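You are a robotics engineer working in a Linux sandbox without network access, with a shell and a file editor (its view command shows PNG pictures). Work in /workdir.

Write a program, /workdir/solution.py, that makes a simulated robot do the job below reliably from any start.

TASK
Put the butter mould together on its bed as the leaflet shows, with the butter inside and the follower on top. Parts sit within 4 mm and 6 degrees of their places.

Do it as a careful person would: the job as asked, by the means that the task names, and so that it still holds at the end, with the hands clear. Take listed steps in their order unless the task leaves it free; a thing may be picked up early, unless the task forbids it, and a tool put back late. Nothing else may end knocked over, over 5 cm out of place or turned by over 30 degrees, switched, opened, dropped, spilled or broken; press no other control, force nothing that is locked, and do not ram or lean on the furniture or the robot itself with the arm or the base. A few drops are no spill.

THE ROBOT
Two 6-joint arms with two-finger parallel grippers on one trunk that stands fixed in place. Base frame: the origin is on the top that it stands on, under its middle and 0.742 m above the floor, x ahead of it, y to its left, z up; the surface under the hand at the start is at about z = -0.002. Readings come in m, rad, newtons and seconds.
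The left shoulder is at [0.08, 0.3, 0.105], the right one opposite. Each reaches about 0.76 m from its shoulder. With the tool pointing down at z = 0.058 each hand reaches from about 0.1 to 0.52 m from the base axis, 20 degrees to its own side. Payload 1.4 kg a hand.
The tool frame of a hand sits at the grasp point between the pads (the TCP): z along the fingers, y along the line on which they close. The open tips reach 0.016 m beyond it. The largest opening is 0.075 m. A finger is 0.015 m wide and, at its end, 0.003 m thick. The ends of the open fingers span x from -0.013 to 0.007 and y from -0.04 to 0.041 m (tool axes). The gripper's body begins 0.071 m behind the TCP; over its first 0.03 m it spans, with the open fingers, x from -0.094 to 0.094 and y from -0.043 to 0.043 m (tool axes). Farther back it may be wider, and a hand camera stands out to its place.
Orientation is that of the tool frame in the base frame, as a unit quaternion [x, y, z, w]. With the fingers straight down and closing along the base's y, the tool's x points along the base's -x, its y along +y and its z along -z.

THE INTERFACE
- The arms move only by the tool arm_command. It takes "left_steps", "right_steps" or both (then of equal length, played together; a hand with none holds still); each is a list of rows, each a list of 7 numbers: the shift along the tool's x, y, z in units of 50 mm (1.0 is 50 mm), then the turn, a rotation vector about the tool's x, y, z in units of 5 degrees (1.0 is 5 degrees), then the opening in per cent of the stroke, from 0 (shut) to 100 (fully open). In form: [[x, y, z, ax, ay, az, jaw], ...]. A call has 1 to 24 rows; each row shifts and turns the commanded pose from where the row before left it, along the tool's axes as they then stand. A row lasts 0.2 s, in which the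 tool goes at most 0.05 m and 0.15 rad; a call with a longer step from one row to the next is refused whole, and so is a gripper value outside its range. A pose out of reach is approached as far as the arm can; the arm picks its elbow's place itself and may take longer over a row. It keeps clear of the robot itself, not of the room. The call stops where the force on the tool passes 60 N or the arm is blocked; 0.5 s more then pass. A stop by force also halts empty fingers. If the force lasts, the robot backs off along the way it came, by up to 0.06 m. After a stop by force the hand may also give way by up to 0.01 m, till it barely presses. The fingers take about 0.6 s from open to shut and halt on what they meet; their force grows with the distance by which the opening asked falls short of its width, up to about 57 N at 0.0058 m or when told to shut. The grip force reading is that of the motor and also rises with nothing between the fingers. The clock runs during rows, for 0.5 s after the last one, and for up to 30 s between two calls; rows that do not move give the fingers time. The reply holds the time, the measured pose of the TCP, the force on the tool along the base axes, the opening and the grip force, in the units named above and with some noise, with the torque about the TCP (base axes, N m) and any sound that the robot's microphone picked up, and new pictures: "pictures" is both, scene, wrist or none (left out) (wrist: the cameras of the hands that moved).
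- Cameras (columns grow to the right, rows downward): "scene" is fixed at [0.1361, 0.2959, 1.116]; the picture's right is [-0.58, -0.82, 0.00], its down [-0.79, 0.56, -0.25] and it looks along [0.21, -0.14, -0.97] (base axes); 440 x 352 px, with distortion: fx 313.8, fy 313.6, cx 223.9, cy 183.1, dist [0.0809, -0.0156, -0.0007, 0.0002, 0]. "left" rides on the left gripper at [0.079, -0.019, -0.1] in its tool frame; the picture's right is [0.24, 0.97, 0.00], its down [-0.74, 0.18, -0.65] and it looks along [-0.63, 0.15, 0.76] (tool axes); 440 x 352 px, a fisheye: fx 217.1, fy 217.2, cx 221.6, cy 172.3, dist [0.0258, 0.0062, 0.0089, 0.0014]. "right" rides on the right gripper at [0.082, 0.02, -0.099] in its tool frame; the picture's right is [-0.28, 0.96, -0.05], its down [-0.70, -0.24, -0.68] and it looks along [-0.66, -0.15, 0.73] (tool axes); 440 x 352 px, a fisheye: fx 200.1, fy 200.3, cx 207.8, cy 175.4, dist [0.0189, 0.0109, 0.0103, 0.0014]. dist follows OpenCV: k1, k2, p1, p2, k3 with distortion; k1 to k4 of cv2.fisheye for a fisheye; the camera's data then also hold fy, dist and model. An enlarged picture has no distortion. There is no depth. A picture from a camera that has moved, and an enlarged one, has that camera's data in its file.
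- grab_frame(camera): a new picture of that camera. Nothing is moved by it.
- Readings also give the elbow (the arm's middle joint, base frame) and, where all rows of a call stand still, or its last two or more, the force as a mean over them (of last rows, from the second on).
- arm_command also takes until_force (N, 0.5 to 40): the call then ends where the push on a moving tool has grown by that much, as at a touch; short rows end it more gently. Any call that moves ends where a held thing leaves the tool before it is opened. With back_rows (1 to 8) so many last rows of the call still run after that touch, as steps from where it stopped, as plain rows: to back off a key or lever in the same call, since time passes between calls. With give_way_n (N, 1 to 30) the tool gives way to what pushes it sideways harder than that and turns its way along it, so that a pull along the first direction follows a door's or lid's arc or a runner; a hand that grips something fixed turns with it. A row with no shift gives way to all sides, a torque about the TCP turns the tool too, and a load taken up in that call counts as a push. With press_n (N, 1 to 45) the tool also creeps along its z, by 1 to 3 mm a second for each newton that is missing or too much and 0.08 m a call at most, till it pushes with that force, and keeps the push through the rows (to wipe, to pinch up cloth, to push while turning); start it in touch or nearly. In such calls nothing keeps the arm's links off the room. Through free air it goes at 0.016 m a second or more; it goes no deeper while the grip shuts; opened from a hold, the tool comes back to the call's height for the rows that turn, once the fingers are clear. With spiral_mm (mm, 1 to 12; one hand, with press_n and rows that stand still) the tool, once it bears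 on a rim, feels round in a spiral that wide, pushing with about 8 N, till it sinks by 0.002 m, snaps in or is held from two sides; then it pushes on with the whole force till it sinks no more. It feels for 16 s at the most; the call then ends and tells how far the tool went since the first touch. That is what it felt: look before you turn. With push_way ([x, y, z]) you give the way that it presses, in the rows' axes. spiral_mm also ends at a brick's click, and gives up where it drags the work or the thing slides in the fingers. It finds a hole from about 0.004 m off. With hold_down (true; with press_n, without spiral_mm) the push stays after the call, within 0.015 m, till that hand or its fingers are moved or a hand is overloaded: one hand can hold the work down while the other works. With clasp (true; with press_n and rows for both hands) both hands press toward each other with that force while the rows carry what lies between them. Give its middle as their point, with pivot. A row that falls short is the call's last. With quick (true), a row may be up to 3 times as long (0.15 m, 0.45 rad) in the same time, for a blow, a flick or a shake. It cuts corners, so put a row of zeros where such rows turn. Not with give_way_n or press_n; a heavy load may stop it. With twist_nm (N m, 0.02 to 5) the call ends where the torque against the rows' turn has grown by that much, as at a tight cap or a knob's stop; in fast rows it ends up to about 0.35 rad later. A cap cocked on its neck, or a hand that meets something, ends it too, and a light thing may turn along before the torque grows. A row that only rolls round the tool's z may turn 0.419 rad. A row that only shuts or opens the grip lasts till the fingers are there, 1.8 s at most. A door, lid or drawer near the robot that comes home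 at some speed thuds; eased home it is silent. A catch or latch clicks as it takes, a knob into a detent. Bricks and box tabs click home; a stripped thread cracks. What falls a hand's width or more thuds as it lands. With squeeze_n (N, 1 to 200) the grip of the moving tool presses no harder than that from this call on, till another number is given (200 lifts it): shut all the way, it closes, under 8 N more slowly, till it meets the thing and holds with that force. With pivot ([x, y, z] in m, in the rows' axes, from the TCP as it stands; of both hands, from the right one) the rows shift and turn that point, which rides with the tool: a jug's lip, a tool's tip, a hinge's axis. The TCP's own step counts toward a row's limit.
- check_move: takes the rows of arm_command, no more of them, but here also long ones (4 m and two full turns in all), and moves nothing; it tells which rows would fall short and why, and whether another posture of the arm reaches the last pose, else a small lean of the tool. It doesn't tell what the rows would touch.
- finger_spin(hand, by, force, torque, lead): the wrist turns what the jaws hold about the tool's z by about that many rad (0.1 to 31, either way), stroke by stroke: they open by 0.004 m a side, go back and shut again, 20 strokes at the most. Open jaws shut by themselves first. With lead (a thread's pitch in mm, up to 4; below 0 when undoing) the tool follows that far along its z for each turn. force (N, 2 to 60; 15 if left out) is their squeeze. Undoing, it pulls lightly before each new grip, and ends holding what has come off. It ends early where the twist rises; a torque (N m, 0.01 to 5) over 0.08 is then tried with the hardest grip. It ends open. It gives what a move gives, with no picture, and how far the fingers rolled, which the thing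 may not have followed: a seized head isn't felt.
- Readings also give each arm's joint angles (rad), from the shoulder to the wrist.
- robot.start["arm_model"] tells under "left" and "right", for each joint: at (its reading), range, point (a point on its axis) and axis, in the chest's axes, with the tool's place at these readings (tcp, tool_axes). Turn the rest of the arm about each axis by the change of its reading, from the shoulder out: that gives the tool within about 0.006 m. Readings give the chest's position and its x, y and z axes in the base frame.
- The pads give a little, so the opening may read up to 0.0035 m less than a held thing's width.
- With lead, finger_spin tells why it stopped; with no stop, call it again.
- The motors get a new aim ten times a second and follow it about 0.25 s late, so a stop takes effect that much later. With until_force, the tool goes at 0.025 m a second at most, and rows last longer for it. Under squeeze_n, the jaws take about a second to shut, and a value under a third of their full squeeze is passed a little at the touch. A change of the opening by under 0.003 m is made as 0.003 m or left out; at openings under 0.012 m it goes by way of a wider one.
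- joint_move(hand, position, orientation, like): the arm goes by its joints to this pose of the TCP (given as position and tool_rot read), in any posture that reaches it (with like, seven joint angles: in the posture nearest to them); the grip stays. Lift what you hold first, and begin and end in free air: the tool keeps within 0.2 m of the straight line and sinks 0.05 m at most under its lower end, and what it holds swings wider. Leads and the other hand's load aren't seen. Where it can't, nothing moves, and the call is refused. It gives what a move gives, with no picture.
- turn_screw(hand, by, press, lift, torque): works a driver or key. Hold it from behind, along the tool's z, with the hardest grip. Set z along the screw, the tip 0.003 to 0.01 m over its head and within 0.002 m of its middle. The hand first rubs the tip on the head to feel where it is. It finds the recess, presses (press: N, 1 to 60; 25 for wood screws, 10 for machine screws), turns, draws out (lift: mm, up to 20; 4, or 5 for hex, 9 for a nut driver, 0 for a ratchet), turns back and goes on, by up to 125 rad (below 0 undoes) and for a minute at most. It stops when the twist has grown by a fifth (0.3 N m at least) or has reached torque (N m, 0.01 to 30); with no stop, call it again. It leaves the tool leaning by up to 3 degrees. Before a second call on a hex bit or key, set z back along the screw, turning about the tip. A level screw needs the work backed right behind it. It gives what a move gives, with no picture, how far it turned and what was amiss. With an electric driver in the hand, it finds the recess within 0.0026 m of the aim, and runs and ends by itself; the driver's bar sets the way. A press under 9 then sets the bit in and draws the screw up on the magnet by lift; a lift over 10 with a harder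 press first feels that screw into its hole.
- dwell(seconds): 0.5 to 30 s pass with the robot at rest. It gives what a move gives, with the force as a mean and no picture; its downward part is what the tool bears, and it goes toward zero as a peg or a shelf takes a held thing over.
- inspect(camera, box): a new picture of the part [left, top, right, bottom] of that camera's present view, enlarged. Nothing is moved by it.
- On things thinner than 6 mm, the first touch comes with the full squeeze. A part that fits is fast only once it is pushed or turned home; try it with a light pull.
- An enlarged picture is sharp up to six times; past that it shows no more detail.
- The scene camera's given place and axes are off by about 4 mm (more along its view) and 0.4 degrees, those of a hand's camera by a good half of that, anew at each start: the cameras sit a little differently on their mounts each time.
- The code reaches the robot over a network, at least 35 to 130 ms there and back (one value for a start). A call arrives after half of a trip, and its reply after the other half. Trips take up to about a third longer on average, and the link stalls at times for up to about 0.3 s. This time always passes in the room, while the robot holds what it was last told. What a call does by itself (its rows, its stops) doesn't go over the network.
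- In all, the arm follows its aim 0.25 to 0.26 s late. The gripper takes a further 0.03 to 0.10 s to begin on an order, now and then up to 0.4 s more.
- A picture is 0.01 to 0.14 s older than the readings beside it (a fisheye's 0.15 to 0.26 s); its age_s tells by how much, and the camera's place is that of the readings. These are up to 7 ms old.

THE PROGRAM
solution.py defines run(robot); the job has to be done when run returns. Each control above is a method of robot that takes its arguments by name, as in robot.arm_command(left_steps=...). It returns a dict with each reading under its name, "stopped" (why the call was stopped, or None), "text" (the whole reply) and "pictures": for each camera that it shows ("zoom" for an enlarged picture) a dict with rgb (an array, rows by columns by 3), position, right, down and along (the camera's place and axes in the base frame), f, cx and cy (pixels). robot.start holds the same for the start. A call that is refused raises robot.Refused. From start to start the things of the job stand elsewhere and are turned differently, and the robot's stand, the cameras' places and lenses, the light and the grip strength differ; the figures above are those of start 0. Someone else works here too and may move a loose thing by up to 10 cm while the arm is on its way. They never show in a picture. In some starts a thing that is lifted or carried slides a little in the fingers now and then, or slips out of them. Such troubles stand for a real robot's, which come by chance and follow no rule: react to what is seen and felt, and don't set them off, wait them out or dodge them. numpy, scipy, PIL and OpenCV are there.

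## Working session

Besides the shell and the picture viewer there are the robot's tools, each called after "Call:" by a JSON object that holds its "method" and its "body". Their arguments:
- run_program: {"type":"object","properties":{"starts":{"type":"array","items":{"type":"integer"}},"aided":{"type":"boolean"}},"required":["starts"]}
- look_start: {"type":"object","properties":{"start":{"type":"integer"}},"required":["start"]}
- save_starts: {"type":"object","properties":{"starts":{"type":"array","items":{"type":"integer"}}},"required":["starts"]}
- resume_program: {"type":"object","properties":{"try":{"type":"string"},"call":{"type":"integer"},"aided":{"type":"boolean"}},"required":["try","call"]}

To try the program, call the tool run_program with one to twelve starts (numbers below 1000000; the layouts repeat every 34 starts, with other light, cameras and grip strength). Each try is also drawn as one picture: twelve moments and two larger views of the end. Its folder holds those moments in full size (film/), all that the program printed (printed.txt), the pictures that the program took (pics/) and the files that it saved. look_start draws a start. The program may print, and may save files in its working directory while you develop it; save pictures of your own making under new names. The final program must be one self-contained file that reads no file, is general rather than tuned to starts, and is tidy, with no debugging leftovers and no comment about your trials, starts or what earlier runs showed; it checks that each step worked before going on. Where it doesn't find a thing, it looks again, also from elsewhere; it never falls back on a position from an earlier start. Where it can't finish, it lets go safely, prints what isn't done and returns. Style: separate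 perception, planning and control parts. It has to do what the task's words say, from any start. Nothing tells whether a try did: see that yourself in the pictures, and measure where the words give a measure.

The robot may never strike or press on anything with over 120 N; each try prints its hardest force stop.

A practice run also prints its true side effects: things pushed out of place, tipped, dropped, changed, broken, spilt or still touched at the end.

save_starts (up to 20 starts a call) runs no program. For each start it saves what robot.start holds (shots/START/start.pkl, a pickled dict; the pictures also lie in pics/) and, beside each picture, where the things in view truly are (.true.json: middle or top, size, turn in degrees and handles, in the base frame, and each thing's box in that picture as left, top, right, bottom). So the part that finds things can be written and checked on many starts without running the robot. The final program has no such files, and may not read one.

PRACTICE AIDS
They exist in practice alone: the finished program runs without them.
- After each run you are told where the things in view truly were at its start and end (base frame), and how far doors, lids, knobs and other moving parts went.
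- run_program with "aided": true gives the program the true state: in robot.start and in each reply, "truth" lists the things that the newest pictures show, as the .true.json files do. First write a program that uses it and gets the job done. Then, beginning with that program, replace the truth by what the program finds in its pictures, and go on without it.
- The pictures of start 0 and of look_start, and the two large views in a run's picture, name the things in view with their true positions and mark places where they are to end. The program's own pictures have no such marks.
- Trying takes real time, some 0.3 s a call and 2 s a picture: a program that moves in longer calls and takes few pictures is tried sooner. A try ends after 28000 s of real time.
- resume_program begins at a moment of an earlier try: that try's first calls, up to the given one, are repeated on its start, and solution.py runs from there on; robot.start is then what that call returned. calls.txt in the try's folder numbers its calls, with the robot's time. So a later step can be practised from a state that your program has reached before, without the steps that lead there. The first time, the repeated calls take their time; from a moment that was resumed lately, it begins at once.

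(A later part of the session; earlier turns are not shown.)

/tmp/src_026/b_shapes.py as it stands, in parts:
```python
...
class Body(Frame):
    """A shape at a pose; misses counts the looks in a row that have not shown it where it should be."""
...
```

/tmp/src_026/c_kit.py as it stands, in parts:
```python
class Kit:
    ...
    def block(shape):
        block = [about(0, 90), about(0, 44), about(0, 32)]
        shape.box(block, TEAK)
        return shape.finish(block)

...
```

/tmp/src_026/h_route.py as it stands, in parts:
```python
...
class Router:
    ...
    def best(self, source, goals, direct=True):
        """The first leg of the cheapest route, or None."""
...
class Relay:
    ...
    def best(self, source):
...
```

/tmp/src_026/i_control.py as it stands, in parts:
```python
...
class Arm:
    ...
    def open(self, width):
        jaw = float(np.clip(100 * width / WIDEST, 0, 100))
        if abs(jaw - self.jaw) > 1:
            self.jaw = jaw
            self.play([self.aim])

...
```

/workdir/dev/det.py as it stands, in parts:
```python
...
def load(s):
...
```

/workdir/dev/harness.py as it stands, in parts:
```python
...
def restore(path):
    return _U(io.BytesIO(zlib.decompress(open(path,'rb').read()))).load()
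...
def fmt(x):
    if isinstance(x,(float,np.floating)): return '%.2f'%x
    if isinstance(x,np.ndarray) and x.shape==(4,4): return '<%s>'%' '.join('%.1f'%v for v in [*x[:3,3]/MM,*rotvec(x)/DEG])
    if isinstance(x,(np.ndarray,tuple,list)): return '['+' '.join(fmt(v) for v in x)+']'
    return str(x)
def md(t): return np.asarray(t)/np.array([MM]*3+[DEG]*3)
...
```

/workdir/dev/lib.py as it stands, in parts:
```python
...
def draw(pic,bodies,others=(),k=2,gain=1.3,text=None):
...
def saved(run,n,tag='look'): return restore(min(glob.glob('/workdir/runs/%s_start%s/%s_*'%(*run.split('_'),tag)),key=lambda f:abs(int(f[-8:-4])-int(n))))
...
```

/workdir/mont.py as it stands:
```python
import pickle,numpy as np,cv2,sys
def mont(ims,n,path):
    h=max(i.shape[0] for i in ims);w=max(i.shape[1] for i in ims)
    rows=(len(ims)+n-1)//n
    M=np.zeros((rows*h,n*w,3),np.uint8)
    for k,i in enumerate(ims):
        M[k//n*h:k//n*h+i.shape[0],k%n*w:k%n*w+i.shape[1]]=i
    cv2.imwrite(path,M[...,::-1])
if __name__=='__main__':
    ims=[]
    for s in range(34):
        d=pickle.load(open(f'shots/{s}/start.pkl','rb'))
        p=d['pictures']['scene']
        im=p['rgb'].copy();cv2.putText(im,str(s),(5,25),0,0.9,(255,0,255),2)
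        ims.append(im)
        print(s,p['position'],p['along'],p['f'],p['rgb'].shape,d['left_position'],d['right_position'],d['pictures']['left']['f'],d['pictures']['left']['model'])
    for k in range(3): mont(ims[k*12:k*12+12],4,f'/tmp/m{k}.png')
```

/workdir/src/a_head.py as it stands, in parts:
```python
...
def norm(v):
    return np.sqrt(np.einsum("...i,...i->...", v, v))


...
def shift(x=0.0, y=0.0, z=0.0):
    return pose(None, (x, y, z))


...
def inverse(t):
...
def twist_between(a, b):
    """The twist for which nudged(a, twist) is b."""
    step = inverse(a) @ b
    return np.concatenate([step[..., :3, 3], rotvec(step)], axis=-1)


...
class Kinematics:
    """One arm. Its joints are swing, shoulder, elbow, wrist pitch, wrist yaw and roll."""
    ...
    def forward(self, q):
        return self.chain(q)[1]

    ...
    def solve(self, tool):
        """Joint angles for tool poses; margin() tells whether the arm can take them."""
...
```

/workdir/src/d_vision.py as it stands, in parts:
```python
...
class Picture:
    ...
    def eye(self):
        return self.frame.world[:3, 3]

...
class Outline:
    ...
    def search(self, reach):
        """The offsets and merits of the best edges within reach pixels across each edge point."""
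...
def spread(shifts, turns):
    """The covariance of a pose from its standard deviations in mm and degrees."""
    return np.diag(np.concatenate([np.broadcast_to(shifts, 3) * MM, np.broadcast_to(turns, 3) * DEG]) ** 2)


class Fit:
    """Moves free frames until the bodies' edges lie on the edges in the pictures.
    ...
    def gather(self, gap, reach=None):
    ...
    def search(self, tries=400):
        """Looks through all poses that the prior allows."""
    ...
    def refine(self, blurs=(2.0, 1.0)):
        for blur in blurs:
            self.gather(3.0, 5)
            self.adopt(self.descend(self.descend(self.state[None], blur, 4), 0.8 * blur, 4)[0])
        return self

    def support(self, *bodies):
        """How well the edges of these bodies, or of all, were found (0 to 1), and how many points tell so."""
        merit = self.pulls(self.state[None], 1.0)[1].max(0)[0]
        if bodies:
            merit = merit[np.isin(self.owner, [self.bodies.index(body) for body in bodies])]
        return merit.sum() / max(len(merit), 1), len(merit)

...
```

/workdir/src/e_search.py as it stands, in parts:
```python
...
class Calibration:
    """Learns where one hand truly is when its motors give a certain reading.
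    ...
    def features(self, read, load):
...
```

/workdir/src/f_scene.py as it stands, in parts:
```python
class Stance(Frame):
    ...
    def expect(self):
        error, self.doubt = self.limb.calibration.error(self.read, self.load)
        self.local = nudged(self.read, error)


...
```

```bash
cd /workdir && export OMP_NUM_THREADS=1 OPENBLAS_NUM_THREADS=1; cat dev/lib.py | cut -c1-220; cat > /tmp/t.py <<'EOF'
exec(open('/workdir/dev/lib.py').read())
for n in (183,191):
    S,b,limb,doubt,P=saved('027_358',n,'look');st=limb.stance;st.expect();first=st.local
    print('prior',fmt(md(np.sqrt(np.diag(st.doubt)))))
    marks=[m for m in S.marks() if m is not b]
    for name,pics,bod,k in (('wide',P[:1],marks,2),('wide',P[:1],marks,8),('all',P,marks+[b],2),('all',P,marks+[b],8)):
      for floor in (0,4):
        st.local=first;f=Fit(pics,bod,S.bodies,{st:k*st.doubt+spread(floor,floor/8)}).search();s0=f.state.copy();f.refine((2.0,));f.gather(6.0,5)
        print(n,name,k,floor,fmt(md(twist_between(first,st.local))),'|s| %.1f %.1f'%(norm(s0),norm(f.state)),fmt(f.support()))
EOF
python /tmp/t.py; grep -E " look " runs/027_start358/log.txt | awk '$1<200' | cut -d' ' -f1,4- | cut -c1-160
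```

```text
import sys,glob,pickle,json,time,os
sys.path.insert(0,'/workdir')
for f in sorted(glob.glob('/workdir/src/*.py'))+['/workdir/dev/harness.py']: exec(compile(open(f).read(),f,'exec'))
from mont import mont
VERB+=os.environ.get('V','').split()
def draw(pic,bodies,others=(),k=2,gain=1.3,text=None):
    o=Outline(pic,bodies,others,2.0)
    im=cv2.resize(np.clip(pic.rgb*gain,0,255).astype(np.uint8),None,fx=k,fy=k,interpolation=cv2.INTER_CUBIC)
    cols=[(0,255,0),(0,255,255),(255,0,255),(255,255,255),(80,140,255),(255,0,0)]
    for p,i in zip(o.pixels,o.owner):
        x,y=np.rint((p+0.5)*k-0.5).astype(int); im[y,x]=cols[i%6]
        if k>1: im[y,x+1]=cols[i%6]
    if text: cv2.putText(im,text,(4,16),0,0.5,(255,255,0),1)
    return im
def saved(run,n,tag='look'): return restore(min(glob.glob('/workdir/runs/%s_start%s/%s_*'%(*run.split('_'),tag)),key=lambda f:abs(int(f[-8:-4])-int(n))))
def crop(p,b,others,k=3,size=420,text=None):
    im=np.pad(draw(p,[b],others,k),((size,size),(size,size),(0,0)));u=np.clip(np.int32(p.project(b.centre)*k),0,p.size*k)+size//2;im=im[u[1]:u[1]+size,u[0]:u[0]+size].copy()
    if text: cv2.putText(im,text,(4,16),0,0.5,(255,255,0),1)
    return im
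prior [2.78 3.39 3.52 0.91 0.66 0.34]
183 wide 2 0 [8.82 -5.59 -0.39 0.80 0.27 -0.21] |s| 2.5 2.5 [0.35 404]
183 wide 2 4 [10.31 -5.56 -0.39 0.80 0.19 -0.21] |s| 2.2 2.0 [0.36 407]
183 wide 8 0 [21.83 -5.59 0.11 0.83 -0.02 -0.15] |s| 2.8 2.9 [0.53 407]
183 wide 8 4 [21.84 -5.60 0.11 0.83 -0.03 -0.14] |s| 2.5 2.6 [0.54 406]
183 all 2 0 [10.17 -6.04 -0.09 0.58 0.31 -0.13] |s| 2.7 2.9 [0.39 2366]
183 all 2 4 [22.00 -5.69 0.25 0.82 -0.13 -0.10] |s| 3.7 4.0 [0.49 2401]
183 all 8 0 [10.79 -6.11 -0.02 0.53 0.25 -0.08] |s| 1.5 1.5 [0.39 2366]
183 all 8 4 [10.79 -6.10 -0.02 0.53 0.25 -0.08] |s| 1.4 1.3 [0.39 2367]
prior [1.20 0.75 0.76 0.20 0.19 0.24]
191 wide 2 0 [1.05 -0.49 -0.23 0.09 0.16 0.01] |s| 1.3 1.1 [0.37 431]
191 wide 2 4 [1.01 -0.54 -0.20 0.08 0.22 0.08] |s| 0.6 0.5 [0.38 435]
191 wide 8 0 [1.03 -0.53 -0.20 0.08 0.22 0.07] |s| 0.9 0.7 [0.38 432]
191 wide 8 4 [13.29 -0.62 0.37 0.13 -0.05 0.16] |s| 2.5 2.7 [0.52 455]
191 all 2 0 [0.37 -0.62 -0.09 0.05 0.19 0.09] |s| 1.0 1.1 [0.39 2200]
191 all 2 4 [13.36 -0.23 0.71 0.33 0.05 0.09] |s| 3.0 3.2 [0.45 2226]
191 all 8 0 [1.63 -0.71 0.00 -0.02 0.26 0.08] |s| 0.9 0.9 [0.39 2189]
191 all 8 4 [13.36 -0.23 0.70 0.33 0.06 0.09] |s| 2.7 2.7 [0.45 2229]
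49 side  3 0.64 555 0.80 0.94 all 0.56 body [0.07 -0.29 0.18 -0.21 -0.01 -0.04] hand [6.76 -1.40 -0.68 -0.17 1.30 0.09]
54 side  3 0.51 633 0.84 0.94 all 0.54 body [-0.10 -0.05 -0.04 -0.05 0.03 0.02] hand [0.50 -0.23 0.01 0.07 0.10 -0.08]
66 side held 3 0.61 778 0.79 0.96 all 0.56 body [-0.22 0.34 0.79 0.09 0.24 -0.15] hand [0.59 0.14 0.45 0.06 0.16 -0.05]
71 side held 4 0.61 789 0.81 0.96 all 0.54 body [-0.04 0.14 -0.12 -0.06 0.01 -0.15] hand [-0.46 1.99 3.14 -0.00 0.50 -0.35]
78 side held 4 0.62 815 0.80 0.96 all 0.57 body [0.06 -0.05 -0.07 -0.08 -0.07 -0.00] hand [-0.61 0.30 -0.55 -0.04 -0.06 0.05]
104 side held 4 0.50 690 0.78 0.94 all 0.55 body [0.07 -0.01 0.05 -0.04 -0.02 -0.05] hand [0.23 0.85 0.02 0.03 -0.00 -0.10]
110 side  4 0.55 1121 0.85 0.98 all 0.56 body [-0.56 0.17 0.31 0.32 0.11 0.05] hand [-0.59 0.27 0.08 -0.05 0.01 -0.02]
117 side  3 0.47 626 0.89 0.91 all 0.49 body [-0.35 0.30 0.62 0.27 0.18 0.05] hand [-0.10 1.73 0.27 -0.18 0.07 -0.01]
121 side  3 0.50 525 0.88 0.91 all 0.51 body [0.43 -0.57 0.36 -0.17 0.04 0.02] hand [0.67 -1.83 -0.37 0.07 0.07 0.17]
128 side held 3 0.66 720 0.91 0.98 all 0.58 body [-0.93 0.46 0.15 -0.31 -0.23 0.41] hand [0.18 0.91 0.26 0.02 0.02 -0.10]
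132 side held 3 0.59 580 0.97 0.98 all 0.55 body [-0.12 0.34 0.12 0.06 0.12 -0.17] hand [0.41 0.22 -0.38 -0.02 0.10 -0.05]
137 side held 3 0.54 585 0.97 0.98 all 0.56 body [0.09 0.09 0.16 0.13 0.06 -0.04] hand [0.04 1.47 -0.71 -0.11 0.09 -0.09]
147 side held 3 0.54 582 0.96 0.98 all 0.56 body [-0.08 0.06 0.01 0.05 0.01 -0.04] hand [0.64 1.63 -0.13 -0.10 0.14 -0.12]
152 side  3 0.54 797 0.97 1.00 all 0.53 body [0.43 0.11 -1.55 -0.03 -0.04 0.32] hand [0.35 -0.35 0.30 0.06 0.11 -0.03]
160 side  4 0.51 1191 0.94 0.84 all 0.54 body [-0.06 0.05 -0.61 0.00 -0.24 0.20] hand [-8.59 4.27 2.66 -1.00 -0.11 0.25]
167 side  4 0.52 1194 0.92 0.85 all 0.54 body [0.16 0.14 -0.34 0.05 0.33 -0.07] hand [-1.10 0.19 0.30 -0.09 0.01 0.26]
177 side held 4 0.56 868 0.86 0.70 all 0.56 body [1.29 0.38 -0.35 1.08 -0.08 -0.12] hand [-1.31 0.53 0.15 -0.08 -0.09 -0.08]
183 side held 4 0.45 962 0.72 0.70 all 0.40 body [-0.22 0.03 0.90 -0.38 0.42 -0.22] hand [8.83 -6.04 -0.19 0.69 0.03 -0.15]
191 side held 4 0.44 993 0.72 0.69 all 0.40 body [-0.43 0.09 0.43 -0.09 0.51 -0.22] hand [0.48 -0.65 -0.10 0.08 0.06 0.16]
```

```bash
cd /workdir && export OMP_NUM_THREADS=1 OPENBLAS_NUM_THREADS=1; cat > /tmp/t.py <<'EOF'
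exec(open('/workdir/dev/lib.py').read())
ims=[]
for d in sorted(glob.glob('runs/02[67]*')):
    job=restore(sorted(glob.glob(d+'/ck_*'))[-1])
    for h,l in job.hands.limbs.items():
        c=l.calibration;a=c.inverse@c.values;A=np.concatenate([r@f[1] for r,f in zip(c.rows,c.seen)]);w=A.T@a
        print(d[-3:],h[0],'chi %.1f'%(c.values@a/len(a)),'off',np.round(w[:6],1),'sag',np.round(w[7:12],1),'foot',np.round(w[18:25],1),'tool',np.round(w[25:],1))
S,b,limb,doubt,P=saved('027_358',160,'look');st=limb.stance
fg=[Body("finger", shape, shift(y=sign * st.opening / 2), st) for sign, shape in limb.figure.fingers.items()]
p=P[0];p.robot=[];cv2.imwrite('/tmp/a.png',draw(p,fg,[],3,2.5)[300:900,300:1050,::-1])
EOF
python /tmp/t.py | sed 's/  */ /g'
```

```text
354 l chi 0.3 off [-0.3 0.1 -0.1 -0.4 -0.8 0.3] sag [-0.2 -0.2 -0.6 -1. -0. ] foot [ 0.4 0.3 0. -0.1 -1.2 -0.1 -0. ] tool [-0.3 -0. -0.3 -0. 0.7 0.1]
354 r chi 0.4 off [-0. 0.5 -0.3 -1.1 0.2 0.2] sag [-0.2 -0.5 0.2 -0.7 -0. ] foot [-0.8 0.5 0. 0.1 -2.5 -0. 0.3] tool [-0.2 0.3 -0.6 0. -0.1 -0. ]
357 l chi 0.4 off [-0.5 0. -0.2 -1. -1.2 -1.4] sag [-0.3 -0.5 -0.5 -1.3 0. ] foot [-0.5 0.5 -0.1 -0.2 -1.5 -0.1 0.5] tool [-0.3 -0.4 -0.3 -0.1 0.2 -0.2]
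357 r chi 0.3 off [ 0.1 -0.1 0.1 -0.7 0.7 -0.6] sag [-0.2 -0.3 -0.4 -0.9 -0. ] foot [-0.3 0.5 0.1 -0.1 -0.9 0. 0.5] tool [-0.2 0.2 -0.9 0.2 0.2 -0.2]
349 l chi 0.3 off [ 0.2 0.1 -0.2 -0.1 0.1 0.5] sag [-0.2 -0.6 -0.4 -0.9 0. ] foot [ 1.4 0.3 -0. -0. -1.4 0.1 -0.1] tool [-0.4 -0. -0.8 0.5 0.2 0.1]
349 r chi 0.3 off [ 0.2 0.4 -0. 1.2 0.4 -0.6] sag [-0.2 -0.1 -0.6 -1.1 -0. ] foot [ 3.7 0.8 -0.1 -0.2 -2.1 0. -0. ] tool [-0.3 0.4 -0.4 0. 0.4 -0.2]
351 l chi 0.3 off [ 0. 0.2 -0.2 -0. 0. 2.2] sag [-0.2 -0.1 -0.8 -1.4 -0. ] foot [ 0.2 -1.1 -0. 0.1 -1.3 0. 0.2] tool [-0.5 -0.1 -0.2 0.3 -0.1 0.5]
351 r chi 0.4 off [ 0.2 0.3 0.4 -0.5 0.5 3.5] sag [-0.3 -0.1 -0.3 -1. -0. ] foot [ 0.7 -1.4 0.2 0.4 -2.5 0.1 0.3] tool [-0.5 0.3 -0.4 0.9 0.3 0.6]
352 l chi 0.3 off [ 0.2 0.2 0.1 -0.1 0.6 0.8] sag [-0.1 -0.3 -0.6 -0.6 -0. ] foot [ 1.4 -0.9 0.3 -0.1 -1.8 0.1 0. ] tool [-0.3 -0.2 -0.4 0.2 0.8 0.2]
352 r chi 0.4 off [ 0.2 -0.1 0.3 -2.6 0.3 -0.2] sag [-0.3 -0.2 -0.4 -1.1 -0. ] foot [-1.7 -1. 1.4 -0.3 -1.2 0.1 -0.1] tool [-0.4 0.4 0.3 -0.1 0. -0.1]
353 l chi 0.4 off [ 0.5 -0.1 -0.1 1.8 1.6 -0.6] sag [-0.2 -0.2 -0.8 -1.1 -0. ] foot [ 2.8 1.5 -1. 0.5 -0.6 0.2 0.8] tool [ 0. -0.3 -0.6 -0.3 -0.3 -0.1]
353 r chi 0.4 off [-0. -0.1 -0.1 -1.5 -0.1 -1.9] sag [-0.3 -0.4 -0.4 -0.4 0. ] foot [-1.5 0.6 -0.3 -0.2 -1.1 -0. 0.8] tool [-0. 0. -0.1 0.2 -0.1 -0.4]
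355 l chi 0.6 off [-0.4 0. -0.2 -1.9 -1.4 1.7] sag [-0.2 -0.5 -0.4 -0.8 -0. ] foot [-2. 0.3 0.9 0.1 -1.2 -0.1 -0.1] tool [-0.7 -0.3 -0.5 0.3 -0.4 0.4]
355 r chi 0.8 off [ 0.3 -0. 0.5 1. 1.1 0.5] sag [-0.3 0.3 -0.7 -0.7 -0. ] foot [ 2.5 1.7 0.1 0.7 -1.1 0.1 -0.4] tool [-0.5 0.2 -0.9 0.3 0.4 0. ]
356 l chi 0.3 off [ 0.3 -0. -0.3 -1.7 0.3 -0.2] sag [-0.2 -0.3 -0.6 -0.6 0. ] foot [-1.3 0.4 0.1 0.2 -0.9 0.1 -0.6] tool [-0.5 -0. -0.5 -0.2 -0.3 -0. ]
356 r chi 0.3 off [ 0.1 -0. 0. 1.3 -0.1 0.3] sag [-0.2 -0.1 -0.8 -0.8 0. ] foot [ 3.4 0.3 -0.4 -0.4 -0.9 0. -0.4] tool [-0.6 0.2 0.1 0.1 -0.2 0. ]
358 l chi 1.2 off [-0.3 0.3 -0.1 2.2 0. -0.2] sag [ 0.3 -0.5 -1. 0.8 0. ] foot [ 2.1 0.1 0.3 0.8 -0.8 -0.1 1.4] tool [-1.8 -0.7 0.5 0.9 1.2 0.1]
358 r chi 0.5 off [-0.1 0.3 -0.4 -0.3 0. -1.3] sag [-0.1 -0.4 -0.2 -1. -0. ] foot [-1.3 0.7 1. -0.1 -1.5 -0. -0.8] tool [-0.4 -0. 0.3 -0.2 0.6 -0.3]
359 l chi 0.4 off [ 0. -0.1 0.2 -1. -0.3 1.2] sag [-0.3 -0.1 -0.9 -0.7 -0. ] foot [-1.2 -0.3 0.6 0.2 -0.8 0. -0.2] tool [-0.6 -0.2 -0.5 -0.2 -0.4 0.3]
359 r chi 3.5 off [ 0.1 -0.3 1.3 1.4 0. 1. ] sag [-0.2 1. 0.2 -0.1 -0. ] foot [ 3. 0.7 0.3 -0.7 -1.1 0. -1.6] tool [ 0.5 -0. -0.3 -1.1 -0.6 0.2]
```

View /tmp/a.png

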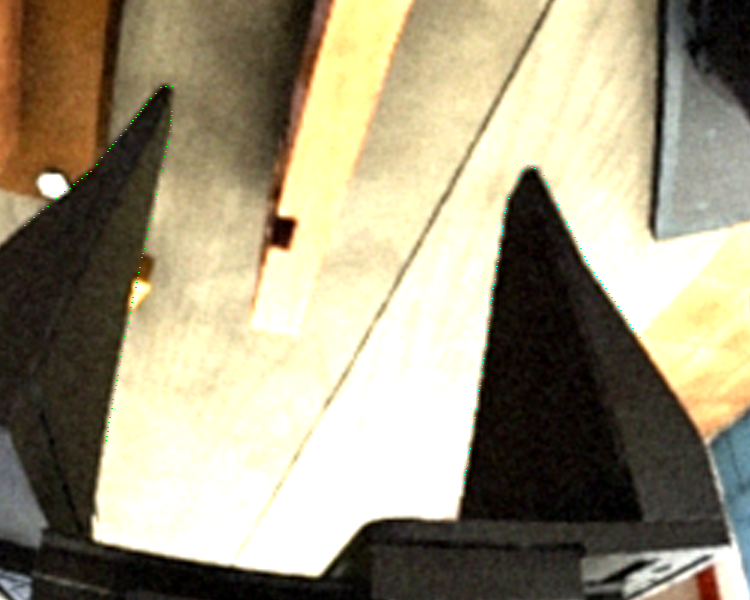

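```bash
cd /workdir && export OMP_NUM_THREADS=1 OPENBLAS_NUM_THREADS=1; cat > /tmp/t.py <<'EOF'
exec(open('/workdir/dev/lib.py').read())
D=[]
for d in sorted(glob.glob('runs/01[78]*')+glob.glob('runs/02*')):
    cks=sorted(glob.glob(d+'/ck_*'))
    if not cks: continue
    try: job=restore(cks[-1])
    except Exception as e: print(d,repr(e)[:50]);continue
    for h,l in job.hands.limbs.items():
        c=l.calibration;ends=np.cumsum([0]+[len(r) for r in c.rows])
        L=np.linalg.cholesky(c.gram);z=np.linalg.solve(L,c.values);inn=np.array([(z[a:b]**2).sum() for a,b in zip(ends,ends[1:])])
        D.append((d[5:8]+'_'+d[-3:],h,[(f[0],f[1],r,c.values[a:b]) for f,r,a,b in zip(c.seen,c.rows,ends,ends[1:])]))
        if inn.max()>18: print(d[5:8],d[-3:],h[0],len(inn),'first',np.round(inn[:5]),[(i,round(v)) for i,v in enumerate(inn) if v>18][:9])
pickle.dump(D,open('/tmp/cal.pkl','wb'));print(len(D))
EOF
python /tmp/t.py | sed 's/  */ /g'
```

```text
018 341 r 35 first [7. 0. 9. 7. 5.] [(8, 53), (19, 36), (27, 19)]
018 343 l 452 first [4. 0. 7. 3. 1.] [(225, 20)]
018 347 l 21 first [ 2. 50. 5. 2. 49.] [(1, 50), (4, 49), (5, 23), (6, 79), (9, 50), (13, 21), (17, 31)]
020 341 r 34 first [ 7. 0. 8. 33. 21.] [(3, 33), (4, 21)]
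025 343 l 69 first [4. 0. 6. 2. 4.] [(7, 19)]
025 345 r 135 first [2. 0. 5. 5. 3.] [(106, 24)]
025 347 l 94 first [ 2. 47. 3. 2. 38.] [(1, 47), (4, 38), (5, 25), (10, 45), (13, 44), (14, 34), (15, 34), (25, 24), (35, 21)]
027 355 r 64 first [ 3. 0. 43. 6. 22.] [(2, 43), (4, 22), (5, 22), (9, 28)]
027 358 l 181 first [ 5. 0. 1. 21. 41.] [(3, 21), (4, 41), (28, 19), (32, 33), (35, 45), (36, 35), (37, 45), (38, 42), (39, 29)]
027 359 r 37 first [12. 70. 36. 8. 26.] [(1, 70), (2, 36), (4, 26), (7, 65), (10, 19), (11, 39), (12, 24), (13, 32), (14, 28)]
56
```

```bash
cd /workdir && export OMP_NUM_THREADS=1 OPENBLAS_NUM_THREADS=1; cat > /tmp/t.py <<'EOF'
exec(open('/workdir/dev/lib.py').read())
D=pickle.load(open('/tmp/cal.pkl','rb'));best={}
for r,h,E in D:
    k=(r[-3:],h)
    if len(E)>len(best.get(k,())): best[k]=E
INFO=[]
for (r,h),E in best.items():
    if len(E)<25: continue
    kin=Kinematics(h);c=Calibration(kin);K=[]
    for e in E[:(27 if r=='358' and h=='left' else 999)]:
        if not K or norm(e[0]-K[-1][0])>0.15: K.append(e)
    K=K[:70];F=[c.features(kin.forward(e[0]),0) for e in K]
    while 1:
        N=np.block([[a[2]@(np.exp(-norm(a[0]-b[0])/0.8)*f[2]@g[2].T+(f[3] if a is b else 0))@b[2].T for b,g in zip(K,F)] for a,f in zip(K,F)]);N+=np.eye(len(N))
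        A=np.concatenate([e[2]@e[1] for e in K]);y=np.concatenate([e[3] for e in K]);G=np.linalg.inv(N+4*A@A.T);a=G@y;ends=np.cumsum([0]+[len(e[2]) for e in K])
        chi=[a[i:j]@np.linalg.solve(G[i:j,i:j],a[i:j]) if j>i else 0 for i,j in zip(ends,ends[1:])]
        if max(chi)<12: break
        i=int(np.argmax(chi));del K[i],F[i]
    Ni=np.linalg.inv(N*0.4);INFO.append((r,h,A.T@Ni@A,A.T@Ni@y,len(K)))
pickle.dump(INFO,open('/tmp/info.pkl','wb'));print(len(INFO))
n=31;mu=np.zeros(n);C=np.eye(n)*3
for it in range(200):
    Ci=np.linalg.inv(C);Ps=[np.linalg.inv(Ci+I[2]) for I in INFO];W=np.array([P@(Ci@mu+I[3]) for P,I in zip(Ps,INFO)])
    mu=W.mean(0)*np.isin(np.arange(n),[7,8,9,10,11,13,14,15,16,18,20,22,24,25,27,29])*0.995;C=(W-mu).T@(W-mu)/len(W)+np.mean(Ps,0);C=0.997*C+0.003*np.diag(np.diag(C))
names=['o%d'%i for i in range(6)]+['s%d'%i for i in range(6)]+['p%d'%i for i in range(6)]+'fx fy fz frx fry frz sc tx ty tz trx try trz'.split()
sd=np.sqrt(np.diag(C));R=C/np.outer(sd,sd)
for i,nm in enumerate(names): print(nm,'%.2f %.2f'%(mu[i],sd[i]),[(names[j],round(float(R[i,j]),2)) for j in range(n) if j!=i and abs(R[i,j])>0.7])
EOF
python /tmp/t.py
```

```text
37
o0 0.00 0.49 [('frz', -0.83)]
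o1 0.00 0.18 []
o2 -0.00 0.21 []
o3 -0.00 1.26 [('fx', 0.87)]
o4 0.00 0.75 []
o5 0.00 1.12 []
s0 0.00 1.73 []
s1 -0.22 0.05 []
s2 -0.25 0.11 []
s3 -0.60 0.19 []
s4 -1.11 0.25 []
s5 -1.88 3.12 []
p0 0.00 1.73 []
p1 0.08 0.47 [('p2', -0.77)]
p2 -0.34 0.53 [('p1', -0.77)]
p3 -0.17 0.93 []
p4 -0.96 1.32 [('tx', 0.72)]
p5 -0.00 5.84 []
fx 0.63 1.68 [('o3', 0.87)]
fy 0.00 0.76 []
fz -0.02 0.47 []
frx 0.00 0.23 []
fry -1.43 0.56 []
frz 0.00 1.48 [('o0', -0.83)]
sc 0.03 0.49 []
tx -0.43 0.42 [('p4', 0.72)]
ty 0.00 0.34 [('trz', 0.82)]
tz -0.42 0.44 []
trx 0.00 0.34 []
try 0.07 0.33 []
trz 0.00 1.52 [('ty', 0.82)]
```

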